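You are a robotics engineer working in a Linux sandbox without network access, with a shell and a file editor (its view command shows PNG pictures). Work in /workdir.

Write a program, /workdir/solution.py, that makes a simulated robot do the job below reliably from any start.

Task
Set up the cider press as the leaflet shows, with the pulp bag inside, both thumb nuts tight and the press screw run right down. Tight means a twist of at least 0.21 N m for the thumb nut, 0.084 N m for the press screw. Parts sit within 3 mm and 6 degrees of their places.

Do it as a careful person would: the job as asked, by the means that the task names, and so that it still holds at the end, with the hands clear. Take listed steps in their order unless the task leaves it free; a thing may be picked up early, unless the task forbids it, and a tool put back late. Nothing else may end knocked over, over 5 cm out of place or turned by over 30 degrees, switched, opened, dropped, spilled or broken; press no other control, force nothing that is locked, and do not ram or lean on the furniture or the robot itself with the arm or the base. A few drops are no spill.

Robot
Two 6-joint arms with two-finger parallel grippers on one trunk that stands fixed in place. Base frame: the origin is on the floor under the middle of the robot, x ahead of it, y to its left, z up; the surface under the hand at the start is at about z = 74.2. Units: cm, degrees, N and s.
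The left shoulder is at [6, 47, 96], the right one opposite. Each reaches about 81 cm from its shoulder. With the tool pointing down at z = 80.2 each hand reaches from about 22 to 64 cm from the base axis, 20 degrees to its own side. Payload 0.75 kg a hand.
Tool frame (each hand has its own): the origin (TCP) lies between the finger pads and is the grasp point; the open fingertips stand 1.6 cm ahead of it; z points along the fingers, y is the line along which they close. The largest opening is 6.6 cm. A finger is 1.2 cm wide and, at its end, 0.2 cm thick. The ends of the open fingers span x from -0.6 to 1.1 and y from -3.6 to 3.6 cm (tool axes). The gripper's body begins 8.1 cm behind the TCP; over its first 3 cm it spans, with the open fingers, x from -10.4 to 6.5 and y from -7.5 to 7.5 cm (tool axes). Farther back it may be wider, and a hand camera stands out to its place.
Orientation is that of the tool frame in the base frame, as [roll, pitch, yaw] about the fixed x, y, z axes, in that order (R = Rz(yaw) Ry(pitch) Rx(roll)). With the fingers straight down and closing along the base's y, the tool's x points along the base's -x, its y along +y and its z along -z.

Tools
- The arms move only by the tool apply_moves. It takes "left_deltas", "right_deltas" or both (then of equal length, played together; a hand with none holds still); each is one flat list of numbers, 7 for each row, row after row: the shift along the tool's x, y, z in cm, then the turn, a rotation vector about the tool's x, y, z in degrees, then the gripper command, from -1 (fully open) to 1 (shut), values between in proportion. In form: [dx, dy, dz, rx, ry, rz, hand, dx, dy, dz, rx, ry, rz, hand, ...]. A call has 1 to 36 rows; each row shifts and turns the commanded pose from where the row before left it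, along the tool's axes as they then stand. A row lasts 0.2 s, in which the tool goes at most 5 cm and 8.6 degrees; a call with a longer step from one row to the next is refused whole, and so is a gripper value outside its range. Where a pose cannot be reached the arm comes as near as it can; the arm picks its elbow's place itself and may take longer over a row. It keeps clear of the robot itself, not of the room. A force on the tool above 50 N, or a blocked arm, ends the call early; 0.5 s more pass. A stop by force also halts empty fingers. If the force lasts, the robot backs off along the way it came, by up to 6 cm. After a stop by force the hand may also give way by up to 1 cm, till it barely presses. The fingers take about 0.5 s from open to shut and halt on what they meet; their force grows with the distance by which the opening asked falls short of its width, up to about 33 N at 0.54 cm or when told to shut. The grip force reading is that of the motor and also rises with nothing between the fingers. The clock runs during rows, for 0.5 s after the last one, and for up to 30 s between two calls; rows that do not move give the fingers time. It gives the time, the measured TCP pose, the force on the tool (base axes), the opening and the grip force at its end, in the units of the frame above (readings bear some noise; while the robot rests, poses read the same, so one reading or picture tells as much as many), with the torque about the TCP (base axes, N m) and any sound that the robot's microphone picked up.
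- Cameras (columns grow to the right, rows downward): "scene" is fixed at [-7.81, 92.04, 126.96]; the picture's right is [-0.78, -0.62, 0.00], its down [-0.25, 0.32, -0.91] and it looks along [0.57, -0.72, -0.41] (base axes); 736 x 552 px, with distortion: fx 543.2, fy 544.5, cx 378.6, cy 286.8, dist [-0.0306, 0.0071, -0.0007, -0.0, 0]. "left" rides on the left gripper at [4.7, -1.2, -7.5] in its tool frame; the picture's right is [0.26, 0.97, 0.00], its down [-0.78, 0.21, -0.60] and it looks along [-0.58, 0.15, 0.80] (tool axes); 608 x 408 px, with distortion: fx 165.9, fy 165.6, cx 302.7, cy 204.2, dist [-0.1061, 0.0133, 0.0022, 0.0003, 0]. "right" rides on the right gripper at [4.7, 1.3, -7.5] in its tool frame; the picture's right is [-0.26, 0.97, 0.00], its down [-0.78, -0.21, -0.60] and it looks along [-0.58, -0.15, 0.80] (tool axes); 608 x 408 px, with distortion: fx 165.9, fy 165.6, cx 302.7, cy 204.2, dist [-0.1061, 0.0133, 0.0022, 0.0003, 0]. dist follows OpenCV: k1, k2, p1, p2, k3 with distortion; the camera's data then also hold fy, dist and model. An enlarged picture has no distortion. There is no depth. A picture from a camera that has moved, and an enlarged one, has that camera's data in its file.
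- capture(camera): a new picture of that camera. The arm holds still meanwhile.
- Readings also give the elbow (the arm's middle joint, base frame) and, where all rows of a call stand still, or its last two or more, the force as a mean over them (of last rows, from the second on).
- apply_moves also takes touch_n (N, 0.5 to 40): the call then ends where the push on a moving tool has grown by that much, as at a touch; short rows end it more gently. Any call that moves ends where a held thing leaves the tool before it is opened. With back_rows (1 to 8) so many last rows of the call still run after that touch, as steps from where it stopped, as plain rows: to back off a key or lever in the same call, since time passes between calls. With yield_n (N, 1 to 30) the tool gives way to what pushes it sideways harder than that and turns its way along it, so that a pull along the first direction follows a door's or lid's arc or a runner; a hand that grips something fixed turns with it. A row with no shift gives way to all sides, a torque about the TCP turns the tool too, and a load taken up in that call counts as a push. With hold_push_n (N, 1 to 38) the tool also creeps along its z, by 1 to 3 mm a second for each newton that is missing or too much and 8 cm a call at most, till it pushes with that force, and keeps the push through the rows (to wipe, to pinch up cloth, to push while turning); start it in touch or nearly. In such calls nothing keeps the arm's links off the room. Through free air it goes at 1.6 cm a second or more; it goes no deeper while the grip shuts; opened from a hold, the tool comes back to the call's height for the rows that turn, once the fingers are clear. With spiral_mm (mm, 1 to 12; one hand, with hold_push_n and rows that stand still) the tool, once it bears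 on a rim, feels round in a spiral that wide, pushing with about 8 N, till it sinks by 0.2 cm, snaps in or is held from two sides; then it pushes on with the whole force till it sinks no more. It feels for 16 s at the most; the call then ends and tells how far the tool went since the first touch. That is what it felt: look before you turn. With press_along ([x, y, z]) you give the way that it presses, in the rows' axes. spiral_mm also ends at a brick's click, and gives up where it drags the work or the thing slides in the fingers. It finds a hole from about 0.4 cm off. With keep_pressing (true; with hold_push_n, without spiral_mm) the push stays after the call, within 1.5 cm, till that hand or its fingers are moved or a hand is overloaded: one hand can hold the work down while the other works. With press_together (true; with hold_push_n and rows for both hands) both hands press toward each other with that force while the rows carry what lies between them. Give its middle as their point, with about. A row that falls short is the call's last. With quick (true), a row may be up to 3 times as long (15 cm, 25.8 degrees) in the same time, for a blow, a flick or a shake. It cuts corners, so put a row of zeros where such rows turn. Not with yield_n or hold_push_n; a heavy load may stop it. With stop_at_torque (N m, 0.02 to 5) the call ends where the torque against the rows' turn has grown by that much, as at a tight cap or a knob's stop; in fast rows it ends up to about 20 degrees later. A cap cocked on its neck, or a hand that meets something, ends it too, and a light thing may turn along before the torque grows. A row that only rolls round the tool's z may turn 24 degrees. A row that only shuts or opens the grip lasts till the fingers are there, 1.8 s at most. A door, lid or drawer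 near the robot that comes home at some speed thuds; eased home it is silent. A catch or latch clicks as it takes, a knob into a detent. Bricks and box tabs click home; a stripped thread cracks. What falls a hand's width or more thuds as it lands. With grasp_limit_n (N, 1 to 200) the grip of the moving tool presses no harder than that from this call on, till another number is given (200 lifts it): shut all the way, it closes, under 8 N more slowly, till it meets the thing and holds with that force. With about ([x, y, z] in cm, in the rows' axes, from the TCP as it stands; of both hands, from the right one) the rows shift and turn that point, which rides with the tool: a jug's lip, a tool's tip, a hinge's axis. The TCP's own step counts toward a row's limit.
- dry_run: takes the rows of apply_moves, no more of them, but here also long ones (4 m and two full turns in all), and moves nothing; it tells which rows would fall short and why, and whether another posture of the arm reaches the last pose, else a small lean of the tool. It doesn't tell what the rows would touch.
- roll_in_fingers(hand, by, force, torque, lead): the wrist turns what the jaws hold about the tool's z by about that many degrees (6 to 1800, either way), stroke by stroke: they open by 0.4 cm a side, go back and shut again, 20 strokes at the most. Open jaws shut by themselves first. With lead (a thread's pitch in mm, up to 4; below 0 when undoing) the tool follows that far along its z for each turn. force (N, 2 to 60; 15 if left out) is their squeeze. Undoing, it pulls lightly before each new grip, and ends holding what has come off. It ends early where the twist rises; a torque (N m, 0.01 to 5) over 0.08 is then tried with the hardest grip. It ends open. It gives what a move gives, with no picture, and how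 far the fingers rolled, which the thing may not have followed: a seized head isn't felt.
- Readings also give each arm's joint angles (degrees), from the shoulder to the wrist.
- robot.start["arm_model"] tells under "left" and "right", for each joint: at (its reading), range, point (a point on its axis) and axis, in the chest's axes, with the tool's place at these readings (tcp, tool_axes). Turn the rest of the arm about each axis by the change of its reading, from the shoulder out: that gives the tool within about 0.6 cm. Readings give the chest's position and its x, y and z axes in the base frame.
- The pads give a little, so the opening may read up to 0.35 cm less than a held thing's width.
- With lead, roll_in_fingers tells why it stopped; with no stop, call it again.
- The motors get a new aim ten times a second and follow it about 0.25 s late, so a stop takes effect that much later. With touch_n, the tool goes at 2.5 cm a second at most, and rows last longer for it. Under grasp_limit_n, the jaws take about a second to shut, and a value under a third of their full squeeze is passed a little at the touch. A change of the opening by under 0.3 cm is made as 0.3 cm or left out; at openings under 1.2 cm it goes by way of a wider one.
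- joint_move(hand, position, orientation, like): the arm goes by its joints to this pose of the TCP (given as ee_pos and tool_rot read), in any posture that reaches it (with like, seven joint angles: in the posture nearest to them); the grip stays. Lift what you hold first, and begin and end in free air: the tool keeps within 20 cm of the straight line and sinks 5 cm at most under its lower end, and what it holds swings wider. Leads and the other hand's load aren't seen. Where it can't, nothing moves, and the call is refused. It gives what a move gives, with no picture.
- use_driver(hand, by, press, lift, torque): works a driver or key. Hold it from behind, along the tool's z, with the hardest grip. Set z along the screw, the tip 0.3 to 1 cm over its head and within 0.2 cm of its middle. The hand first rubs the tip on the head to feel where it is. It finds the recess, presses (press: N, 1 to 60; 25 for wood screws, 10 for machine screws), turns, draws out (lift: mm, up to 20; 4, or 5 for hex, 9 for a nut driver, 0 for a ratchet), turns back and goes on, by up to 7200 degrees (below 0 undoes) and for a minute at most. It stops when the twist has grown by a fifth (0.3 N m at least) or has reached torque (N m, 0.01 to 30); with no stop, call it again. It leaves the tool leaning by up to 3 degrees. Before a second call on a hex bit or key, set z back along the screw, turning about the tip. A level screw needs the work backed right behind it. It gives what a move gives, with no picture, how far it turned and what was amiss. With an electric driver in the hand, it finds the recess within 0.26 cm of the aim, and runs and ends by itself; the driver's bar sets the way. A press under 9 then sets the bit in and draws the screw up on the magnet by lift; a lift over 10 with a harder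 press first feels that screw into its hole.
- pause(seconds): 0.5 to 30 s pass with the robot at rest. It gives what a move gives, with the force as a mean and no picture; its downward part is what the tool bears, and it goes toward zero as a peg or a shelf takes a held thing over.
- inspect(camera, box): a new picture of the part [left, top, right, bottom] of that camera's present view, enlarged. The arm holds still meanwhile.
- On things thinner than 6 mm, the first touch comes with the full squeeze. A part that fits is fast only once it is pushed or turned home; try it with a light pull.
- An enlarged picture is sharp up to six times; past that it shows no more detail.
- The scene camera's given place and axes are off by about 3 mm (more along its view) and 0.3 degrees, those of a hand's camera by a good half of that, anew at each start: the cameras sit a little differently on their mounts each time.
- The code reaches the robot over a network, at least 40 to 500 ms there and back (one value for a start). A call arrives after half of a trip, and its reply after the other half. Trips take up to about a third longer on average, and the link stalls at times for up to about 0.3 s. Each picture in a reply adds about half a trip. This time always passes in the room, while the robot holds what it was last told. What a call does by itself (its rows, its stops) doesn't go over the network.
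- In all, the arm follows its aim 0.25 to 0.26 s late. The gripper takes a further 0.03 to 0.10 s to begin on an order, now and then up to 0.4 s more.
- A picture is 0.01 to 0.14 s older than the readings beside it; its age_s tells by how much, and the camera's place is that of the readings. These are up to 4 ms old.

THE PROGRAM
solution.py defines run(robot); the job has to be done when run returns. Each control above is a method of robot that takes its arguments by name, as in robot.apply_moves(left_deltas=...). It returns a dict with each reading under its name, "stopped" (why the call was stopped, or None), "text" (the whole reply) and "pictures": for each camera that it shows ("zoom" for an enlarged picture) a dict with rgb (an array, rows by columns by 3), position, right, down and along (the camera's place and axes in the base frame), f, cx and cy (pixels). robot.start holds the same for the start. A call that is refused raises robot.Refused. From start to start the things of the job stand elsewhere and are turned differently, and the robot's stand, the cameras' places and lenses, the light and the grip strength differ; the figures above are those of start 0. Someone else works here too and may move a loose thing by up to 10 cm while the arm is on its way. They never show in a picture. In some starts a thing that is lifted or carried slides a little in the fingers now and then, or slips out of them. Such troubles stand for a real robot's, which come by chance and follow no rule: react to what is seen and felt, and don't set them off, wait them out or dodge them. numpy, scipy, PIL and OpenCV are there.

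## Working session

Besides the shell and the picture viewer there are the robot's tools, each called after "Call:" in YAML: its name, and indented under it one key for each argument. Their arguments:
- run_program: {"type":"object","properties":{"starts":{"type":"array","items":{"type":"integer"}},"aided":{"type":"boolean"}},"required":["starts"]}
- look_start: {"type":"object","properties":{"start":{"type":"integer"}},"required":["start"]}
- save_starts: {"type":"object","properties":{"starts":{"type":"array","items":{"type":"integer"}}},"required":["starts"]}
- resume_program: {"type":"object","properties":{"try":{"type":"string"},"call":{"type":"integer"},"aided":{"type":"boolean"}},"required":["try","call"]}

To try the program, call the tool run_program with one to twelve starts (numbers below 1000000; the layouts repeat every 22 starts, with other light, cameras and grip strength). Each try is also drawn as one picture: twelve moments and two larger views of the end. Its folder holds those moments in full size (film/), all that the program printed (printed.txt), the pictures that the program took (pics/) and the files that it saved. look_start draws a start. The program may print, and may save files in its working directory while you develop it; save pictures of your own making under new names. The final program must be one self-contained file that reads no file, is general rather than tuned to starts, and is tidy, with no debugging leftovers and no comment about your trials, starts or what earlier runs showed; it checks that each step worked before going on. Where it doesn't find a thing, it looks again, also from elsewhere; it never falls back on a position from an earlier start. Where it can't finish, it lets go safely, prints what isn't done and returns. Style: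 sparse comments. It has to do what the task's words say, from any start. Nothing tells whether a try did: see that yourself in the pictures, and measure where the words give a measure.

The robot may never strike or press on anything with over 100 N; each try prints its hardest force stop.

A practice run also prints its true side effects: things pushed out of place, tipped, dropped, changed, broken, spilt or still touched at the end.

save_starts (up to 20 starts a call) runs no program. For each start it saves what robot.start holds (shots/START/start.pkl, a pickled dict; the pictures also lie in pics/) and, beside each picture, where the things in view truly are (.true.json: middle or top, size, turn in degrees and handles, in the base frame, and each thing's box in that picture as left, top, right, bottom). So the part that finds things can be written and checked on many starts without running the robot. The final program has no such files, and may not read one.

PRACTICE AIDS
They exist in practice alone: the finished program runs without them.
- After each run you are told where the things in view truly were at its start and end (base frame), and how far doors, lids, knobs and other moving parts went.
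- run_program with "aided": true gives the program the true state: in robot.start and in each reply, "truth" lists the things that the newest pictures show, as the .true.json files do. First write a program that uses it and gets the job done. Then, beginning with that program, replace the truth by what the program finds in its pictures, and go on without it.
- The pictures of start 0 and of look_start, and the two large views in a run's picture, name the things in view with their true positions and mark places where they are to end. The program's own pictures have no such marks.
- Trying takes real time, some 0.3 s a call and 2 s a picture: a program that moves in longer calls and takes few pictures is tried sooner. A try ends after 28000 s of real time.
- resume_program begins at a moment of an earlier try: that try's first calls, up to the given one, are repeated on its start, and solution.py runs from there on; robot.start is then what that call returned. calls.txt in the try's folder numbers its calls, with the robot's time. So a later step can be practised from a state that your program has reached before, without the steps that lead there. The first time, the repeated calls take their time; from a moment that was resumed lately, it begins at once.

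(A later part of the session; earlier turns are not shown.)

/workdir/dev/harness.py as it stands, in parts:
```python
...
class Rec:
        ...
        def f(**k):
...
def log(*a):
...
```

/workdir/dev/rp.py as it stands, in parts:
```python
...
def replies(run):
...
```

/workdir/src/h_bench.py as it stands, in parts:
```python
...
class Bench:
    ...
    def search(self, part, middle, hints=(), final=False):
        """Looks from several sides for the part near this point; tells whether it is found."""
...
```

Call:
run_program:
  starts: [102,106,118,127,112,110,111,114,115,116,119,120]
  aided: true

```text
start 102: the program ran to its end; ended at 2419 s after 1211 calls; force stops 0; side effects: none; picture: runs/046_start102/film.png
truly, at the start (base frame, cm): press base middle [57.2, -8.7, 83.2], turned -87.0 degrees; oak stave middle [31.0, -29.1, 80.7], turned -70.0 degrees; oak stave middle [32.8, -34.1, 80.7], turned -70.0 degrees; oak stave middle [34.6, -39.0, 80.7], turned -70.0 degrees; oak stave middle [36.5, -43.9, 80.7], turned -70.0 degrees; oak stave middle [38.3, -48.9, 80.7], turned -70.0 degrees; oak stave middle [38.0, -26.5, 80.7], turned -70.0 degrees; oak stave middle [39.8, -31.4, 80.7], turned -70.0 degrees; oak stave middle [41.7, -36.4, 80.7], turned -70.0 degrees; oak stave middle [43.5, -41.3, 80.7], turned -70.0 degrees; oak stave middle [45.4, -46.3, 80.7], turned -70.0 degrees; top hoop middle [49.5, 34.6, 75.0], turned 18.0 degrees; pulp bag middle [53.5, 14.6, 79.9], turned -54.0 degrees; pressing plate middle [37.9, 3.4, 75.4], turned -170.0 degrees; crossbeam middle [32.5, 29.5, 75.0], turned 122.0 degrees; thumb nut middle [41.1, -12.2, 74.8], turned -72.0 degrees
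truly, at the end (base frame, cm): press base middle [36.8, 12.4, 83.2], turned -104.0 degrees; oak stave middle [32.8, 10.2, 82.2], turned -68.0 degrees; oak stave middle [34.1, 16.2, 82.2], turned 40.0 degrees; oak stave middle [40.1, 16.6, 82.2], turned -33.0 degrees; oak stave middle [42.5, 11.0, 82.2], turned -104.0 degrees; oak stave middle [37.9, 7.1, 82.2], turned -176.0 degrees; oak stave middle [34.8, 7.8, 82.2], turned 148.0 degrees; oak stave middle [32.5, 13.5, 82.2], turned 77.0 degrees; oak stave middle [37.1, 17.4, 82.2], turned 4.0 degrees; oak stave middle [42.3, 14.2, 82.2], turned -68.0 degrees; oak stave middle [40.8, 8.3, 82.2], turned -140.0 degrees; top hoop middle [37.5, 12.2, 87.2], turned -22.0 degrees; pulp bag middle [37.5, 12.1, 82.3], turned -55.0 degrees; pressing plate middle [37.5, 12.2, 87.7], turned 178.0 degrees; crossbeam middle [37.6, 12.2, 90.4], turned 76.0 degrees; thumb nut middle [34.9, 1.7, 91.7], turned 76.0 degrees

start 106: the program ran to its end; ended at 2443 s after 1479 calls; force stops 15, the hardest at 55 N; side effects: none; picture: runs/046_start106/film.png
truly, at the start (base frame, cm): press base middle [57.8, -0.2, 84.7], turned -95.0 degrees; oak stave middle [41.3, -17.3, 82.0], turned -112.0 degrees; oak stave middle [39.2, -22.5, 82.0], turned -112.0 degrees; oak stave middle [37.1, -27.7, 82.0], turned -112.0 degrees; oak stave middle [34.9, -32.9, 82.0], turned -112.0 degrees; oak stave middle [32.8, -38.1, 82.0], turned -112.0 degrees; oak stave middle [48.8, -20.3, 82.0], turned -112.0 degrees; oak stave middle [46.6, -25.5, 82.0], turned -112.0 degrees; oak stave middle [44.5, -30.7, 82.0], turned -112.0 degrees; oak stave middle [42.4, -35.9, 82.0], turned -112.0 degrees; oak stave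 middle [40.2, -41.1, 82.0], turned -112.0 degrees; top hoop middle [63.1, 43.0, 75.9], turned 99.0 degrees; pulp bag middle [69.3, 25.0, 81.1], turned 63.0 degrees; pressing plate middle [51.5, 25.7, 76.4], turned -95.0 degrees; crossbeam middle [39.0, 28.3, 75.9], turned -100.0 degrees; thumb nut middle [41.3, 6.9, 75.7], turned -53.0 degrees
truly, at the end (base frame, cm): press base middle [41.8, 14.3, 84.7], turned -106.0 degrees; oak stave middle [37.4, 12.2, 83.6], turned 110.0 degrees; oak stave middle [39.1, 18.4, 83.6], turned 38.0 degrees; oak stave middle [45.7, 18.6, 83.6], turned -34.0 degrees; oak stave middle [47.9, 12.6, 83.6], turned -106.0 degrees; oak stave middle [42.8, 8.5, 83.6], turned 2.0 degrees; oak stave middle [39.5, 9.5, 83.6], turned -35.0 degrees; oak stave middle [37.2, 15.6, 83.6], turned 75.0 degrees; oak stave middle [42.2, 19.5, 83.6], turned 2.0 degrees; oak stave middle [47.8, 15.9, 83.6], turned -70.0 degrees; oak stave middle [46.0, 9.7, 83.6], turned -142.0 degrees; top hoop middle [42.7, 14.0, 89.0], turned 95.0 degrees; pulp bag middle [42.4, 14.0, 83.7], turned 64.0 degrees; pressing plate middle [42.5, 13.9, 89.4], turned -115.0 degrees; crossbeam middle [42.6, 14.0, 92.4], turned 74.0 degrees; thumb nut middle [45.8, 25.2, 93.7], turned -36.0 degrees
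the base does not come within reach.
the nut is not where it was.

start 118: the program ran to its end; ended at 2095 s after 1180 calls; force stops 0; side effects: none; picture: runs/046_start118/film.png
truly, at the start (base frame, cm): press base middle [60.0, 6.8, 84.0], turned 91.0 degrees; oak stave middle [35.1, -13.8, 81.3], turned -81.0 degrees; oak stave middle [36.0, -19.5, 81.3], turned -81.0 degrees; oak stave middle [36.9, -25.2, 81.3], turned -81.0 degrees; oak stave middle [37.8, -30.8, 81.3], turned -81.0 degrees; oak stave middle [38.7, -36.5, 81.3], turned -81.0 degrees; oak stave middle [43.1, -12.6, 81.3], turned -81.0 degrees; oak stave middle [44.0, -18.2, 81.3], turned -81.0 degrees; oak stave middle [44.9, -23.9, 81.3], turned -81.0 degrees; oak stave middle [45.8, -29.5, 81.3], turned -81.0 degrees; oak stave middle [46.7, -35.2, 81.3], turned -81.0 degrees; top hoop middle [56.5, 47.1, 75.1], turned 155.0 degrees; pulp bag middle [59.3, 29.3, 80.4], turned -88.0 degrees; pressing plate middle [34.4, 20.5, 75.6], turned 131.0 degrees; crossbeam middle [34.5, 45.2, 75.1], turned -79.0 degrees; thumb nut middle [43.8, 9.4, 74.8], turned 12.0 degrees
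truly, at the end (base frame, cm): press base middle [44.6, 19.5, 84.0], turned 83.0 degrees; oak stave middle [38.9, 16.8, 82.9], turned -61.0 degrees; oak stave middle [39.7, 23.3, 82.9], turned 47.0 degrees; oak stave middle [49.4, 19.0, 82.9], turned -97.0 degrees; oak stave middle [44.9, 14.0, 82.9], turned -169.0 degrees; oak stave middle [41.4, 14.5, 82.9], turned 155.0 degrees; oak stave middle [38.2, 20.3, 82.9], turned 82.0 degrees; oak stave middle [42.7, 25.1, 82.9], turned 11.0 degrees; oak stave middle [48.7, 22.3, 82.9], turned -61.0 degrees; oak stave middle [47.9, 15.8, 82.9], turned -133.0 degrees; top hoop middle [43.8, 19.5, 88.4], turned 138.0 degrees; pulp bag middle [43.9, 19.8, 83.1], turned -96.0 degrees; pressing plate middle [43.8, 19.6, 88.9], turned 134.0 degrees; crossbeam middle [43.9, 19.5, 91.9], turned -97.0 degrees; thumb nut middle [42.4, 7.9, 93.3], turned 177.0 degrees; thumb nut middle [45.2, 31.3, 93.3], turned 87.0 degrees

start 127: the program ran to its end; ended at 1823 s after 969 calls; force stops 0; side effects: none; picture: runs/046_start127/film.png
truly, at the start (base frame, cm): press base middle [65.0, 10.1, 83.5], turned 79.0 degrees; oak stave middle [34.0, -3.0, 80.9], turned -103.0 degrees; oak stave middle [32.7, -8.3, 80.9], turned -103.0 degrees; oak stave middle [31.5, -13.5, 80.9], turned -103.0 degrees; oak stave middle [30.3, -18.8, 80.9], turned -103.0 degrees; oak stave middle [29.0, -24.1, 80.9], turned -103.0 degrees; oak stave middle [41.5, -4.8, 80.9], turned -103.0 degrees; oak stave middle [40.3, -10.0, 80.9], turned -103.0 degrees; oak stave middle [39.0, -15.3, 80.9], turned -103.0 degrees; oak stave middle [37.8, -20.6, 80.9], turned -103.0 degrees; oak stave middle [36.6, -25.9, 80.9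], turned -103.0 degrees; top hoop middle [57.7, 58.5, 75.0], turned 24.0 degrees; pulp bag middle [66.7, 35.6, 80.1], turned 9.0 degrees; pressing plate middle [51.9, 33.5, 75.5], turned -5.0 degrees; crossbeam middle [39.5, 50.4, 75.0], turned 90.0 degrees; thumb nut middle [39.0, 20.1, 74.8], turned 89.0 degrees
truly, at the end (base frame, cm): press base middle [45.1, 15.7, 83.5], turned 39.0 degrees; oak stave middle [39.4, 17.6, 82.4], turned 75.0 degrees; oak stave middle [44.3, 21.6, 82.4], turned 3.0 degrees; oak stave middle [49.6, 18.2, 82.4], turned -69.0 degrees; oak stave middle [48.0, 12.2, 82.4], turned -141.0 degrees; oak stave middle [41.7, 11.8, 82.4], turned 147.0 degrees; oak stave middle [39.7, 14.4, 82.4], turned 111.0 degrees; oak stave middle [41.3, 20.4, 82.4], turned 39.0 degrees; oak stave middle [47.5, 20.8, 82.4], turned -33.0 degrees; oak stave middle [49.6, 14.9, 82.4], turned -105.0 degrees; oak stave middle [44.9, 11.0, 82.4], turned -177.0 degrees; top hoop middle [44.7, 16.3, 87.6], turned -12.0 degrees; pulp bag middle [44.7, 16.4, 82.6], turned -12.0 degrees; pressing plate middle [44.6, 16.2, 88.0], turned -25.0 degrees; crossbeam middle [44.5, 16.3, 90.9], turned 39.0 degrees; thumb nut middle [53.2, 23.3, 92.2], turned -170.0 degrees

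start 112: the program ran to its end; ended at 2033 s after 1154 calls; force stops 0; side effects: none; picture: runs/046_start112/film.png
truly, at the start (base frame, cm): press base middle [51.8, 10.3, 83.3], turned -10.0 degrees; oak stave middle [24.3, -15.6, 80.7], turned -78.0 degrees; oak stave middle [25.4, -20.9, 80.7], turned -78.0 degrees; oak stave middle [26.5, -26.1, 80.7], turned -78.0 degrees; oak stave middle [27.6, -31.3, 80.7], turned -78.0 degrees; oak stave middle [28.7, -36.6, 80.7], turned -78.0 degrees; oak stave middle [31.8, -14.1, 80.7], turned -78.0 degrees; oak stave middle [32.9, -19.3, 80.7], turned -78.0 degrees; oak stave middle [34.0, -24.5, 80.7], turned -78.0 degrees; oak stave middle [35.1, -29.8, 80.7], turned -78.0 degrees; oak stave middle [36.2, -35.0, 80.7], turned -78.0 degrees; top hoop middle [26.8, 56.7, 74.9], turned 154.0 degrees; pulp bag middle [38.7, 36.7, 79.9], turned 176.0 degrees; pressing plate middle [46.5, 57.5, 75.3], turned 9.0 degrees; crossbeam middle [22.9, 23.2, 74.9], turned -76.0 degrees; thumb nut middle [31.3, -1.0, 74.7], turned 18.0 degrees
truly, at the end (base frame, cm): press base middle [42.4, 17.6, 83.3], turned 15.0 degrees; oak stave middle [38.1, 21.6, 82.2], turned 52.0 degrees; oak stave middle [44.0, 23.2, 82.2], turned -21.0 degrees; oak stave middle [47.4, 18.1, 82.2], turned -93.0 degrees; oak stave middle [43.6, 13.4, 82.2], turned -165.0 degrees; oak stave middle [37.8, 15.5, 82.2], turned -57.0 degrees; oak stave middle [37.0, 18.6, 82.2], turned -93.0 degrees; oak stave middle [40.8, 23.4, 82.2], turned 16.0 degrees; oak stave middle [46.6, 21.3, 82.2], turned -57.0 degrees; oak stave middle [46.3, 15.1, 82.2], turned -129.0 degrees; oak stave middle [40.3, 13.4, 82.2], turned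 160.0 degrees; top hoop middle [42.3, 18.4, 87.3], turned 128.0 degrees; pulp bag middle [42.4, 18.3, 82.4], turned 152.0 degrees; pressing plate middle [42.2, 18.3, 87.7], turned -55.0 degrees; crossbeam middle [42.3, 18.3, 90.6], turned 16.0 degrees; thumb nut middle [31.6, 15.4, 91.9], turned 61.0 degrees
the nut is not where it was.

start 110: the program ran to its end; ended at 1820 s after 1024 calls; force stops 0; side effects: none; picture: runs/046_start110/film.png
truly, at the start (base frame, cm): press base middle [60.3, 6.2, 83.4], turned -91.0 degrees; oak stave middle [37.2, -3.8, 80.8], turned -89.0 degrees; oak stave middle [37.3, -9.1, 80.8], turned -89.0 degrees; oak stave middle [37.4, -14.3, 80.8], turned -89.0 degrees; oak stave middle [37.5, -19.6, 80.8], turned -89.0 degrees; oak stave middle [37.7, -24.9, 80.8], turned -89.0 degrees; oak stave middle [44.7, -3.6, 80.8], turned -89.0 degrees; oak stave middle [44.8, -8.9, 80.8], turned -89.0 degrees; oak stave middle [44.9, -14.2, 80.8], turned -89.0 degrees; oak stave middle [45.1, -19.4, 80.8], turned -89.0 degrees; oak stave middle [45.2, -24.7, 80.8], turned -89.0 degrees; top hoop middle [60.4, 52.0, 75.1], turned 32.0 degrees; pulp bag middle [66.6, 29.7, 80.0], turned -49.0 degrees; pressing plate middle [50.4, 32.7, 75.6], turned 7.0 degrees; crossbeam middle [41.3, 33.7, 75.1], turned -88.0 degrees; thumb nut middle [42.4, 10.5, 74.9], turned 137.0 degrees
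truly, at the end (base frame, cm): press base middle [45.3, 19.7, 83.4], turned -101.0 degrees; oak stave middle [41.3, 17.3, 82.3], turned 115.0 degrees; oak stave middle [42.4, 23.3, 82.3], turned 42.0 degrees; oak stave middle [48.5, 24.0, 82.3], turned -30.0 degrees; oak stave middle [51.1, 18.5, 82.3], turned -101.0 degrees; oak stave middle [46.6, 14.4, 82.3], turned -173.0 degrees; oak stave middle [43.5, 15.0, 82.3], turned -29.0 degrees; oak stave middle [40.9, 20.5, 82.3], turned 79.0 degrees; oak stave middle [45.4, 24.7, 82.3], turned 7.0 degrees; oak stave middle [50.7, 21.7, 82.3], turned -65.0 degrees; oak stave middle [49.6, 15.7, 82.3], turned -137.0 degrees; top hoop middle [46.0, 19.6, 87.4], turned -13.0 degrees; pulp bag middle [45.8, 19.6, 82.5], turned -90.0 degrees; pressing plate middle [46.0, 19.5, 87.8], turned -9.0 degrees; crossbeam middle [46.1, 19.5, 90.6], turned 79.0 degrees; thumb nut middle [44.0, 8.9, 91.8], turned -149.0 degrees
the plate slipped from the left hand.

start 111: the program ran to its end; ended at 1820 s after 1052 calls; force stops 0; side effects: none; picture: runs/046_start111/film.png
truly, at the start (base frame, cm): press base middle [52.5, 7.9, 82.4], turned -89.0 degrees; oak stave middle [33.3, -12.5, 79.9], turned -98.0 degrees; oak stave middle [32.6, -17.7, 79.9], turned -98.0 degrees; oak stave middle [31.9, -22.8, 79.9], turned -98.0 degrees; oak stave middle [31.2, -28.0, 79.9], turned -98.0 degrees; oak stave middle [30.5, -33.1, 79.9], turned -98.0 degrees; oak stave middle [40.7, -13.5, 79.9], turned -98.0 degrees; oak stave middle [40.0, -18.7, 79.9], turned -98.0 degrees; oak stave middle [39.3, -23.8, 79.9], turned -98.0 degrees; oak stave middle [38.6, -29.0, 79.9], turned -98.0 degrees;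 oak stave middle [37.9, -34.1, 79.9], turned -98.0 degrees; top hoop middle [53.6, 55.7, 74.3], turned 44.0 degrees; pulp bag middle [58.7, 27.2, 79.1], turned -85.0 degrees; pressing plate middle [47.2, 32.5, 74.7], turned 85.0 degrees; crossbeam middle [33.4, 32.3, 74.3], turned 102.0 degrees; thumb nut middle [32.3, 14.9, 74.1], turned -19.0 degrees
truly, at the end (base frame, cm): press base middle [40.2, 13.8, 82.4], turned -109.0 degrees; oak stave middle [36.0, 12.0, 81.4], turned 107.0 degrees; oak stave middle [38.1, 17.6, 81.4], turned 35.0 degrees; oak stave middle [44.0, 17.6, 81.4], turned -37.0 degrees; oak stave middle [45.7, 11.8, 81.4], turned -109.0 degrees; oak stave middle [40.8, 8.4, 81.4], turned 179.0 degrees; oak stave middle [37.8, 9.4, 81.4], turned -36.0 degrees; oak stave middle [36.0, 15.2, 81.4], turned -109.0 degrees; oak stave middle [41.0, 18.6, 81.4], turned -1.0 degrees; oak stave middle [45.8, 15.0, 81.4], turned 107.0 degrees; oak stave middle [43.8, 9.3, 81.4], turned -145.0 degrees; top hoop middle [40.9, 13.6, 86.4], turned -5.0 degrees; pulp bag middle [40.9, 13.5, 81.5], turned -114.0 degrees; pressing plate middle [40.9, 13.4, 86.8], turned 96.0 degrees; crossbeam middle [41.0, 13.6, 89.5], turned 71.0 degrees; thumb nut middle [44.4, 23.6, 90.8], turned -32.0 degrees
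the nut slipped from the left hand.
the nut slipped from the left hand.

start 114: the program ran to its end; ended at 2063 s after 1088 calls; force stops 0; side effects: none; picture: runs/046_start114/film.png
truly, at the start (base frame, cm): press base middle [46.7, -2.8, 84.7], turned -91.0 degrees; oak stave middle [26.7, -26.7, 82.0], turned -85.0 degrees; oak stave middle [27.2, -32.4, 82.0], turned -85.0 degrees; oak stave middle [27.7, -38.1, 82.0], turned -85.0 degrees; oak stave middle [28.2, -43.8, 82.0], turned -85.0 degrees; oak stave middle [28.6, -49.5, 82.0], turned -85.0 degrees; oak stave middle [34.9, -26.0, 82.0], turned -85.0 degrees; oak stave middle [35.3, -31.7, 82.0], turned -85.0 degrees; oak stave middle [35.8, -37.4, 82.0], turned -85.0 degrees; oak stave middle [36.3, -43.1, 82.0], turned -85.0 degrees; oak stave middle [36.8, -48.8, 82.0], turned -85.0 degrees; top hoop middle [46.6, 34.9, 75.8], turned 5.0 degrees; pulp bag middle [59.6, 17.7, 81.1], turned -82.0 degrees; pressing plate middle [45.3, 19.5, 76.3], turned -93.0 degrees; crossbeam middle [33.2, 30.6, 75.8], turned 85.0 degrees; thumb nut middle [31.0, 4.8, 75.5], turned -114.0 degrees
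truly, at the end (base frame, cm): press base middle [34.5, 13.1, 84.7], turned -106.0 degrees; oak stave middle [30.0, 11.0, 83.6], turned -70.0 degrees; oak stave middle [31.8, 17.4, 83.6], turned 38.0 degrees; oak stave middle [38.4, 17.6, 83.6], turned -34.0 degrees; oak stave middle [40.7, 11.3, 83.6], turned -106.0 degrees; oak stave middle [35.5, 7.3, 83.6], turned 2.0 degrees; oak stave middle [32.2, 8.2, 83.6], turned -34.0 degrees; oak stave middle [29.9, 14.4, 83.6], turned 74.0 degrees; oak stave middle [35.1, 18.5, 83.6], turned 2.0 degrees; oak stave middle [40.6, 14.9, 83.6], turned -70.0 degrees; oak stave middle [38.8, 8.5, 83.6], turned -142.0 degrees; top hoop middle [35.3, 13.0, 89.1], turned -21.0 degrees; pulp bag middle [35.3, 13.0, 83.8], turned -112.0 degrees; pressing plate middle [35.4, 12.8, 89.5], turned -134.0 degrees; crossbeam middle [35.4, 12.9, 92.6], turned 74.0 degrees; thumb nut middle [32.1, 1.6, 93.9], turned -128.0 degrees

start 115: the program ran to its end; ended at 1806 s after 1091 calls; force stops 0; side effects: none; picture: runs/046_start115/film.png
truly, at the start (base frame, cm): press base middle [42.0, 2.3, 83.1], turned -95.0 degrees; oak stave middle [26.6, -23.2, 80.4], turned -77.0 degrees; oak stave middle [27.9, -28.6, 80.4], turned -77.0 degrees; oak stave middle [29.1, -34.0, 80.4], turned -77.0 degrees; oak stave middle [30.4, -39.4, 80.4], turned -77.0 degrees; oak stave middle [31.6, -44.7, 80.4], turned -77.0 degrees; oak stave middle [34.3, -21.4, 80.4], turned -77.0 degrees; oak stave middle [35.6, -26.8, 80.4], turned -77.0 degrees; oak stave middle [36.8, -32.2, 80.4], turned -77.0 degrees; oak stave middle [38.1, -37.6, 80.4], turned -77.0 degrees; oak stave middle [39.3, -43.0, 80.4], turned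 -77.0 degrees; top hoop middle [44.8, 45.0, 74.4], turned -153.0 degrees; pulp bag middle [54.1, 25.0, 79.6], turned -54.0 degrees; pressing plate middle [39.8, 23.9, 74.9], turned -113.0 degrees; crossbeam middle [28.0, 36.8, 74.4], turned 92.0 degrees; thumb nut middle [27.8, 9.9, 74.2], turned -16.0 degrees
truly, at the end (base frame, cm): press base middle [35.6, 11.3, 83.1], turned -109.0 degrees; oak stave middle [41.5, 12.6, 82.0], turned -72.0 degrees; oak stave middle [39.5, 6.6, 82.0], turned -145.0 degrees; oak stave middle [33.1, 6.7, 82.0], turned 143.0 degrees; oak stave middle [31.2, 12.8, 82.0], turned 71.0 degrees; oak stave middle [36.4, 16.4, 82.0], turned 0.0 degrees; oak stave middle [39.5, 15.4, 82.0], turned -37.0 degrees; oak stave middle [41.4, 9.3, 82.0], turned -109.0 degrees; oak stave middle [36.3, 5.6, 82.0], turned 179.0 degrees; oak stave middle [31.2, 9.4, 82.0], turned -73.0 degrees; oak stave middle [33.2, 15.5, 82.0], turned 36.0 degrees; top hoop middle [36.4, 11.0, 87.3], turned 155.0 degrees; pulp bag middle [36.2, 11.2, 82.1], turned -81.0 degrees; pressing plate middle [36.3, 11.2, 87.7], turned -97.0 degrees; crossbeam middle [36.4, 11.0, 90.6], turned -108.0 degrees; thumb nut middle [39.9, 21.8, 91.9], turned 33.0 degrees
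the nut is not where it was.
the plate slipped from the left hand.

start 116: the program ran to its end; ended at 1649 s after 945 calls; force stops 0; side effects: none; picture: runs/046_start116/film.png
truly, at the start (base frame, cm): press base middle [51.4, 2.2, 82.7], turned -104.0 degrees; oak stave middle [35.1, -22.6, 80.1], turned -97.0 degrees; oak stave middle [34.4, -27.8, 80.1], turned -97.0 degrees; oak stave middle [33.7, -32.9, 80.1], turned -97.0 degrees; oak stave middle [33.0, -38.1, 80.1], turned -97.0 degrees; oak stave middle [32.4, -43.3, 80.1], turned -97.0 degrees; oak stave middle [42.5, -23.6, 80.1], turned -97.0 degrees; oak stave middle [41.8, -28.7, 80.1], turned -97.0 degrees; oak stave middle [41.1, -33.9, 80.1], turned -97.0 degrees; oak stave middle [40.4, -39.1, 80.1], turned -97.0 degrees; oak stave middle [39.8, -44.3, 80.1], turned -97.0 degrees; top hoop middle [54.2, 41.3, 74.5], turned 59.0 degrees; pulp bag middle [56.0, 26.7, 79.3], turned -90.0 degrees; pressing plate middle [38.8, 37.8, 74.9], turned 94.0 degrees; crossbeam middle [28.5, 31.9, 74.5], turned -86.0 degrees; thumb nut middle [34.3, 13.6, 74.3], turned -140.0 degrees
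truly, at the end (base frame, cm): press base middle [39.7, 11.8, 82.7], turned -127.0 degrees; oak stave middle [35.2, 11.4, 81.6], turned 89.0 degrees; oak stave middle [38.7, 16.2, 81.6], turned 17.0 degrees; oak stave middle [44.4, 14.2, 81.6], turned -54.0 degrees; oak stave middle [44.4, 8.2, 81.6], turned -127.0 degrees; oak stave middle [38.7, 6.5, 81.6], turned -19.0 degrees; oak stave middle [36.1, 8.3, 81.6], turned -54.0 degrees; oak stave middle [36.1, 14.4, 81.6], turned 54.0 degrees; oak stave middle [41.9, 16.2, 81.6], turned -19.0 degrees; oak stave middle [45.4, 11.3, 81.6], turned -91.0 degrees; oak stave middle [41.8, 6.4, 81.6], turned -162.0 degrees; top hoop middle [40.3, 11.3, 86.6], turned 10.0 degrees; pulp bag middle [40.3, 11.5, 81.8], turned -121.0 degrees; pressing plate middle [40.3, 11.3, 87.0], turned 70.0 degrees; crossbeam middle [40.3, 11.3, 89.8], turned 54.0 degrees; thumb nut middle [46.7, 19.9, 91.1], turned -107.0 degrees

start 119: the program ran to its end; ended at 1824 s after 1049 calls; force stops 0; side effects: none; picture: runs/046_start119/film.png
truly, at the start (base frame, cm): press base middle [49.8, -1.4, 82.5], turned 92.0 degrees; oak stave middle [36.9, -26.0, 79.9], turned -100.0 degrees; oak stave middle [35.9, -31.2, 79.9], turned -100.0 degrees; oak stave middle [35.0, -36.4, 79.9], turned -100.0 degrees; oak stave middle [34.0, -41.6, 79.9], turned -100.0 degrees; oak stave middle [33.1, -46.8, 79.9], turned -100.0 degrees; oak stave middle [44.3, -27.4, 79.9], turned -100.0 degrees; oak stave middle [43.3, -32.6, 79.9], turned -100.0 degrees; oak stave middle [42.4, -37.8, 79.9], turned -100.0 degrees; oak stave middle [41.5, -43.0, 79.9], turned -100.0 degrees; oak stave middle [40.5, -48.2, 79.9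], turned -100.0 degrees; top hoop middle [56.1, 41.1, 74.2], turned 13.0 degrees; pulp bag middle [55.5, 21.8, 79.1], turned -63.0 degrees; pressing plate middle [43.1, 24.7, 74.6], turned 96.0 degrees; crossbeam middle [29.9, 30.6, 74.2], turned -104.0 degrees; thumb nut middle [43.7, 15.3, 74.0], turned -44.0 degrees
truly, at the end (base frame, cm): press base middle [34.7, 7.4, 82.5], turned 60.0 degrees; oak stave middle [28.9, 7.2, 81.4], turned -85.0 degrees; oak stave middle [31.9, 12.5, 81.4], turned 24.0 degrees; oak stave middle [37.9, 11.1, 81.4], turned -49.0 degrees; oak stave middle [38.6, 5.1, 81.4], turned -120.0 degrees; oak stave middle [32.9, 2.6, 81.4], turned 168.0 degrees; oak stave middle [30.2, 4.3, 81.4], turned 132.0 degrees; oak stave middle [29.5, 10.3, 81.4], turned 59.0 degrees; oak stave middle [35.1, 12.8, 81.4], turned -12.0 degrees; oak stave middle [39.2, 8.3, 81.4], turned -85.0 degrees; oak stave middle [36.1, 3.0, 81.4], turned -156.0 degrees; top hoop middle [34.0, 7.8, 86.5], turned -32.0 degrees; pulp bag middle [34.1, 7.6, 81.6], turned -103.0 degrees; pressing plate middle [34.0, 7.7, 86.9], turned 98.0 degrees; crossbeam middle [34.1, 7.8, 89.7], turned -120.0 degrees; thumb nut middle [39.5, 17.1, 90.9], turned -32.0 degrees

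start 120: the program ran to its end; ended at 2236 s after 1157 calls; force stops 0; side effects: none; picture: runs/046_start120/film.png
truly, at the start (base frame, cm): press base middle [54.9, 0.9, 83.4], turned -91.0 degrees; oak stave middle [30.0, -15.4, 80.7], turned -89.0 degrees; oak stave middle [30.1, -21.1, 80.7], turned -89.0 degrees; oak stave middle [30.3, -26.8, 80.7], turned -89.0 degrees; oak stave middle [30.4, -32.5, 80.7], turned -89.0 degrees; oak stave middle [30.5, -38.2, 80.7], turned -89.0 degrees; oak stave middle [38.2, -15.2, 80.7], turned -89.0 degrees; oak stave middle [38.3, -20.9, 80.7], turned -89.0 degrees; oak stave middle [38.4, -26.6, 80.7], turned -89.0 degrees; oak stave middle [38.5, -32.3, 80.7], turned -89.0 degrees; oak stave middle [38.6, -38.0, 80.7], turned -89.0 degrees; top hoop middle [48.7, 46.5, 74.5], turned 175.0 degrees; pulp bag middle [61.6, 22.1, 79.8], turned 105.0 degrees; pressing plate middle [42.1, 25.7, 74.9], turned -18.0 degrees; crossbeam middle [27.3, 18.3, 74.5], turned -95.0 degrees; thumb nut middle [35.4, 11.8, 74.2], turned 174.0 degrees
truly, at the end (base frame, cm): press base middle [38.9, 16.3, 83.4], turned -99.0 degrees; oak stave middle [34.8, 13.5, 82.3], turned 117.0 degrees; oak stave middle [35.7, 20.1, 82.3], turned 45.0 degrees; oak stave middle [42.3, 21.2, 82.3], turned -27.0 degrees; oak stave middle [45.2, 15.2, 82.3], turned -99.0 degrees; oak stave middle [40.6, 10.6, 82.3], turned 9.0 degrees; oak stave middle [37.2, 11.1, 82.3], turned -28.0 degrees; oak stave middle [34.1, 17.0, 82.3], turned 82.0 degrees; oak stave middle [38.8, 21.7, 82.3], turned 9.0 degrees; oak stave middle [44.7, 18.7, 82.3], turned -63.0 degrees; oak stave middle [43.7, 12.2, 82.3], turned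 -135.0 degrees; top hoop middle [39.8, 16.2, 87.8], turned 133.0 degrees; pulp bag middle [39.7, 16.0, 82.4], turned 108.0 degrees; pressing plate middle [39.7, 16.0, 88.2], turned -17.0 degrees; crossbeam middle [39.8, 16.2, 91.2], turned -99.0 degrees; thumb nut middle [41.5, 27.7, 92.6], turned -65.0 degrees
```

```bash
cd /workdir; cat > dev/sum.sh <<'E'
for d in /workdir/runs/$1_*; do echo "$(basename $d) $(grep STAGE $d/log.txt | tail -1 | cut -d' ' -f4-) leant $(grep -c leant $d/replies.txt) tight $(grep 'tight at' $d/log.txt | awk '{printf "%.2f ", $5}') hoop $(grep -c 'check_seat hoop' $d/log.txt) plate $(grep -c 'check_seat plate' $d/log.txt) tows $(grep -c ' tow (' $d/log.txt) probes $(grep -B6 'tight at' $d/log.txt | grep probe | awk '{printf "%.2f ", $6}')"; done
E
bash dev/sum.sh 046; grep -E " tow \(|towed|base at|confirm base|MISHAP| rim " runs/046_start106/log.txt | sed 's/\(\.[0-9]\)[0-9]*/\1/g' | cut -c1-150 | head -70
```

```text
046_start102 end True cpu 165 leant 0 tight 0.14 -0.12 0.01  hoop 5 plate 1 tows 3 probes 0.27 0.31 0.33 0.35 0.30 0.31 0.37 0.33 0.11 0.13 0.29 0.29 
046_start106 end True cpu 201 leant 0 tight 0.14 -0.07 0.13  hoop 5 plate 5 tows 19 probes 0.29 0.29 0.38 0.36 0.10 0.29 0.33 0.34 0.09 0.12 0.22 0.29 
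046_start110 end True cpu 163 leant 0 tight 0.12 -0.02 0.14  hoop 4 plate 1 tows 1 probes 0.14 0.35 0.36 0.01 0.31 0.35 0.35 0.08 0.08 0.20 0.27 
046_start111 end True cpu 156 leant 0 tight 0.07 0.12 0.06  hoop 3 plate 1 tows 1 probes 0.32 0.33 0.37 0.35 0.35 0.33 0.37 0.36 0.12 0.14 0.23 0.22 
046_start112 end True cpu 160 leant 0 tight 0.03 0.16 0.03  hoop 6 plate 1 tows 1 probes 0.31 0.33 0.37 0.43 0.32 0.33 0.34 0.35 0.06 0.14 0.21 0.25 
046_start114 end True cpu 171 leant 0 tight 0.10 0.02 0.07  hoop 4 plate 2 tows 1 probes -0.06 0.22 0.41 0.40 -0.07 0.19 0.44 0.46 0.08 0.08 0.32 0.37 
046_start115 end True cpu 162 leant 0 tight 0.08 0.11 0.19  hoop 5 plate 1 tows 1 probes -0.04 0.21 0.39 0.47 0.32 0.29 0.35 0.36 0.13 0.14 0.24 0.32 
046_start116 end True cpu 157 leant 0 tight 0.08 -0.09 0.04  hoop 3 plate 1 tows 1 probes 0.32 0.32 0.39 0.36 0.26 0.32 0.34 0.42 0.10 0.16 0.24 0.30 
046_start118 end True cpu 204 leant 0 tight 0.18 -0.09 0.05  hoop 5 plate 1 tows 1 probes 0.29 0.32 0.34 0.39 0.33 0.32 0.35 0.34 0.10 0.13 0.23 0.31 
046_start119 end True cpu 143 leant 0 tight 0.15 0.05 0.24  hoop 6 plate 1 tows 1 probes 0.32 0.32 0.36 0.38 0.35 0.31 0.37 0.37 0.11 0.07 0.33 0.43 
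046_start120 end True cpu 142 leant 0 tight 0.16 0.04 0.14  hoop 4 plate 1 tows 1 probes 0.33 0.30 0.35 0.36 0.29 0.31 0.33 0.37 0.07 0.08 0.16 0.20 
046_start127 end True cpu 134 leant 0 tight 0.08 0.09 0.13  hoop 5 plate 1 tows 1 probes 0.37 0.31 0.36 0.37 -0.01 0.24 0.37 0.38 0.16 0.14 0.17 0.19 
#121 t221 tow (-126, 90, 0) 23 [46.   18.1 75.1] [('left', 'beam', array([38.0, 40.9])), ('left', 'plate', array([51.  , 54.9]))]
#177 t307 rim 2.0
#178 t308 towed 1 18.0 0.8 [-5.   5.8  0. ] 2.0 [ 0.1   1.6  1.4 -1.0] 0
#186 t320 confirm base [57.5  0.3 75.0] 0.9 0.7
#186 t320 base at [57.5  0.3 75.0] -95.1 -96.7 21.5
#186 t320 tow (-126, 90, 0) 23 [45.6 18.5 75.0] []
#199 t338 rim 2.0
#200 t340 towed 1 18.0 0.7 [-3.7  4.3 -2.8] 2.0 [-0.0  1.5  1.3 -0.7 ] 10.5
#208 t352 confirm base [57.0  0.7 75.0] 0.9 0.7
#208 t352 base at [57.0  0.7 75.0] -95.3 -96.7 20.9
#208 t352 tow (-126, 90, 0) 22 [45.7 18.1 75.0] []
#218 t366 rim 2.0
#219 t368 towed 1 18.0 0.7 [ 18.5 -22.9  -7.6] 1.9 [-0.8  1.6  1.2 -1.2] 21.0
#220 t368 towed 3 27.3 -0.3 [ 1.1 -0.3  0.7] 0.0 [-0.5  0.9  1.7 -6.1] 18.7
#228 t380 confirm base [56.7  0.9 75.0] 0.9 0.7
#228 t380 base at [56.7  0.9 75.0] -95.4 -99.9 20.5
#228 t380 tow (-126, 90, 0) 22 [45.4 18.3 75.0] []
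#238 t394 rim 1.9
#239 t396 towed 1 18.0 0.9 [-0.8  0.5 -3. ] 1.9 [ 0.1  1.7  1.4 -0.9] 24.0
#247 t408 confirm base [56.5  1.1 75.0] 0.9 0.7
#247 t408 base at [56.5  1.1 75.0] -95.4 -97.0 20.3
#247 t408 tow (-126, 90, 0) 22 [45.2 18.5 75.0] []
#257 t422 rim 1.9
#258 t423 towed 1 18.0 0.6 [ 17.1 -21.3  -9.9] 1.8 [-0.8  1.1  0.9 -1.3] 24.0
#259 t424 towed 3 25.4 -1.1 [-3.8  3.1  1.1] 0.0 [-1.2 -0.6  -0.1  -2.4] 20.6
#267 t436 confirm base [56.0  1.4 75.0] 0.9 0.7
#267 t436 base at [56.0  1.4 75.0] -95.5 -100.0 19.7
#267 t436 tow (-126, 90, 0) 21 [45.3 18.0 75.0] []
#277 t450 rim 1.9
#278 t452 towed 1 18.0 0.1 [-12.4   2.3   3.7] 0.7 [-1.4  0.8  0.5 -1.1] 24.0
#279 t452 towed 3 19.9 0.4 [ 1.6 -0.5  0.8] 0.0 [-0.9  2.1  2.7 -5.1] 13.3
#287 t464 confirm base [55.7  1.7 75.0] 0.9 0.7
#287 t464 base at [55.7  1.7 75.0] -95.8 -100.1 19.2
#287 t464 tow (-126, 90, 0) 21 [45.0 18.4 75.  ] []
#297 t478 rim 1.8
#298 t479 towed 1 18.0 0.7 [ 28.3 -33.2 -13.8] 1.9 [-0.2   1.4  1.0 -0.4 ] 23.8
#299 t481 towed 3 27.3 1.2 [-6.3  6.1 11.7] 1.7 [-1.2  3.2  3.0 -2.5] 24.0
#307 t493 confirm base [54.3   2.9 74.9] 0.9 0.7
#307 t493 base at [54.3   2.9 74.9] -97.3 -100.3 17.3
#307 t493 tow (-126, 90, 0) 19 [45.0 18.1  75.  ] []
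#317 t507 rim 1.8
#318 t508 towed 1 18.0 0.6 [ 23.8 -28.1 -15. ] 1.8 [-0.2   1.1  0.9 -0.5] 24.0
#319 t510 towed 3 26.2 1.5 [-9.4  9.2  3.7] 1.7 [-0.7  1.5  1.0 -3.0] 24.0
#327 t522 confirm base [53.0  4.0 74.9] 0.9 0.7
#327 t522 base at [53.0  4.0 74.9] -98.3 -101.9 15.6
#327 t522 tow (-126, 90, 0) 17 [44.9 17.5 74.9] []
#337 t536 rim 1.7
#338 t537 towed 1 18.0 0.9 [ 25.4 -30.3 -14.1] 1.7 [ 0.0  1.2  1.0 -0.5] 24.0
#339 t538 towed 3 28.8 2.1 [-6.8  6.7  1.1] 1.7 [-0.5  0.9  0.9 -3.3] 24.0
#347 t550 confirm base [52.2  4.6 75.  ] 0.9 0.7
#347 t550 base at [52.2  4.6 75.  ] -99.3 -102.9 14.5
#347 t550 tow (-126, 90, 0) 16 [44.9 17.4 74.9] []
#357 t564 rim 1.7
#358 t565 towed 1 18.0 0.9 [ 23.7 -29.4 -15.4] 1.7 [ 0.0  1.1  1.4 -0.6] 24.0
#359 t566 towed 3 29.4 1.9 [-4.6  5.8  0.8] 1.7 [-0.6  1.1  1.0 -3.2] 24.0
#367 t578 confirm base [51.3  5.4 74.9] 0.9 0.7
#367 t578 base at [51.3  5.4 74.9] -100.2 -103.8 13.2
#367 t578 tow (-126, 90, 0) 15 [44.6 17.4 74.9] []
#377 t593 rim 1.7
#378 t594 towed 1 18.0 1.0 [ 25.6 -30.7 -16.5] 1.7 [-0.0  1.3  1.4 -0.9] 24.0
#379 t595 towed 3 30.4 1.7 [-5.3  5.7  3.2] 1.7 [-0.7  1.4  1.1 -3.2] 24.0
#387 t608 confirm base [50.3  6.3 74.9] 0.9 0.7
#387 t608 base at [50.3  6.3 74.9] -101.0 -104.8 11.8
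#387 t608 tow (-126, 90, 0) 13 [44.6 16.6 74.9] []
#398 t623 rim 1.7
#399 t624 towed 1 18.0 0.9 [ 22.  -26.5 -16.3] 1.7 [-0.0  1.2  1.3 -0.8] 24.0
#400 t625 towed 3 29.1 1.8 [-3.2  3.1 -0.6] 1.7 [-0.6  1.3  1.4 -3.1] 24.0
#408 t638 confirm base [49.4  7.2  74.9] 0.9 0.7
#408 t638 base at [49.4  7.2  74.9] -101.9 -105.6 10.5
#408 t638 MISHAP Trouble('the base does not come within reach') make_room:2301>tow:2270 
```

```bash
cd /workdir; python3 - <<'E'
import glob,re,numpy as np
seen={}
for d in sorted(glob.glob('runs/0[234]*')):
    try: L=[l for l in open(d+'/log.txt') if ' towed ' in l]
    except: continue
    F=[np.array(re.search(r'\[([^\]]*)\]',l).group(1).split(),float) for l in L]
    if F: seen[int(d.split('start')[1])]=int(np.percentile([np.hypot(*f[:2]) for f in F],80))
print(sorted(seen.items(),key=lambda x:x[1]))
E
grep -E " tow \(|towed|base at" runs/046_start102/log.txt | sed 's/\(\.[0-9]\)[0-9]*/\1/g' | cut -c1-150 | head -40; grep -A3 -E "^#(178|299) " runs/046_start106/replies.txt | cut -c1-400
```

```text
[(33, 7), (35, 7), (3, 8), (68, 8), (107, 8), (115, 8), (119, 8), (67, 9), (12, 9), (89, 9), (95, 9), (46, 10), (63, 10), (127, 10), (69, 11), (74, 11), (77, 11), (38, 11), (60, 11), (88, 11), (93, 11), (113, 11), (116, 11), (44, 12), (40, 12), (118, 12), (120, 12), (49, 13), (53, 13), (117, 13), (1, 14), (94, 14), (10, 15), (90, 15), (9, 16), (75, 16), (15, 16), (92, 16), (112, 16), (2, 17), (34, 17), (100, 17), (101, 18), (11, 19), (103, 19), (5, 20), (36, 20), (96, 20), (99, 20), (102, 20), (39, 21), (41, 21), (37, 21), (105, 21), (6, 23), (51, 23), (91, 23), (8, 24), (104, 24), (13, 25), (55, 26), (111, 26), (66, 27), (97, 27), (54, 29), (98, 29), (4, 30), (7, 30), (114, 30), (47, 33), (106, 33), (58, 35), (110, 36), (0, 40), (76, 40)]
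#126 t260 tow (-126, 90, 0) 29 [43.4 14.9 74.2] [('left', 'beam', array([26.0, 27.  ])), ('left', 'hoop', array([49.  , 37.0])), ('left', 'plate', arr
#232 t448 towed 1 18.0 -0.0 [  5.3 -12.3  15.6] 2.0 [-0.7  0.4  0.0 -0.5] 0
#233 t450 towed 3 17.6 -0.0 [-2.7  0.9 16.1] 0.0 [-1.4 -0.0  0.5  0.2] 0.0
#234 t451 towed 5 16.7 0.8 [-4.3  3.7  0.2] 0.0 [ 0.4   3.2  1.7 -3.4] 0.0
#242 t470 base at [56.6 -6.4 74.2] -87.1 -97.7 25.9
#242 t470 tow (-90, 90, 0) 27 [37.6  8.9 74.2] [('left', 'beam', array([24.0, 25.  ])), ('left', 'plate', array([35.  , 26.9]))]
#303 t573 towed 1 18.0 0.0 [ 9.6 -9.3  9.9] 2.0 [-0.5  0.2  0.3   0.1] 10.5
#304 t575 towed 3 18.2 -0.3 [ 8.1 -8.8 16. ] 2.1 [-0.4  -0.5 -0.2  0.3] 0.1
#305 t576 towed 5 14.4 -0.2 [ 13.  -13.4  12.6] 2.2 [-0.2 -0.7  0.4  0.7] 0.0
#306 t578 towed 7 11.0 0.0 [ 13.6 -15.1   9.6] 2.1 [-0.2 -0.2  0.3  0.6] 0.0
#307 t579 towed 9 11.3 0.1 [ 11.6 -11.1  14.1] 2.0 [-0.3 -0.    0.7  1.0] 0.0
#308 t581 towed 11 13.1 0.0 [ 14.5 -14.   10.8] 1.8 [-0.4 -0.0  0.6  1.6] 0.0
#309 t582 towed 13 14.0 0.1 [ 16.6 -15.3  12.1] 1.7 [-0.4  0.0  0.6  1.7] 0.0
#310 t584 towed 15 15.6 0.0 [ 17.5 -15.    8.7] 1.6 [-0.4 -0.0  0.7  1.7] 0.0
#311 t585 towed 17 16.2 -0.0 [ 15.8 -14.2  14. ] 1.6 [-0.4 -0.0  0.5  0.0] 0.0
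#312 t587 towed 19 16.0 -0.2 [ 14.8 -15.4   7.4] 1.6 [-0.1 -0.3  0.1  0.1] 0.0
#313 t588 towed 21 13.0 -0.2 [ 14.2 -14.5   4.4] 1.6 [ 0.1 -0.5  0.0  0.0] 0.0
#314 t590 towed 23 9.6 -0.2 [ 12.4 -14.4   2.5] 1.6 [ 0.3 -0.2 -0.0 -0.0] 0.0
#315 t592 towed 25 6.1 -0.1 [ 10.1 -11.8  -0.9] 1.6 [ 0.3 -0.5  0.0 -0.0] 0.0
#316 t593 towed 26 4.3 -0.0 [ 10.7 -10.7  -2.2] 1.6 [ 0.3 -0.4  -0.0 -0.0] 0.0
#324 t615 base at [38.2  9.7 74.2] -96.5 -132.3 1.9
#324 t615 tow (-126, 90, 0) 4 [37.6 12.1  74.2] []
#335 t635 towed 1 18.0 -0.4 [  1.7 -15.2  -1.5] 1.6 [ 0.1 -0.4 -0.4 -1.6] 0.0
#336 t637 towed 3 12.7 -0.1 [  2.5 -13.7  -2.1] 1.7 [ 0.1 -0.1 -0.3 -2.5] 0.0
#344 t651 base at [37.5  12.4 74.2] -102.7 -107.7 -1.2
#178 apply_moves real 333 cpu 38 rss 283 {'left_deltas': 2}
time: 308.5
left_ee_pos: [53.94, 4.07, 79.95]
left_tool_rot: [163.1, 3.3, 51.3]
--
#299 apply_moves real 470 cpu 52 rss 283 {'left_deltas': 3}
time: 480.6
left_ee_pos: [51.27, 6.84, 81.17]
left_tool_rot: [174.6, 3.0, 49.1]
```

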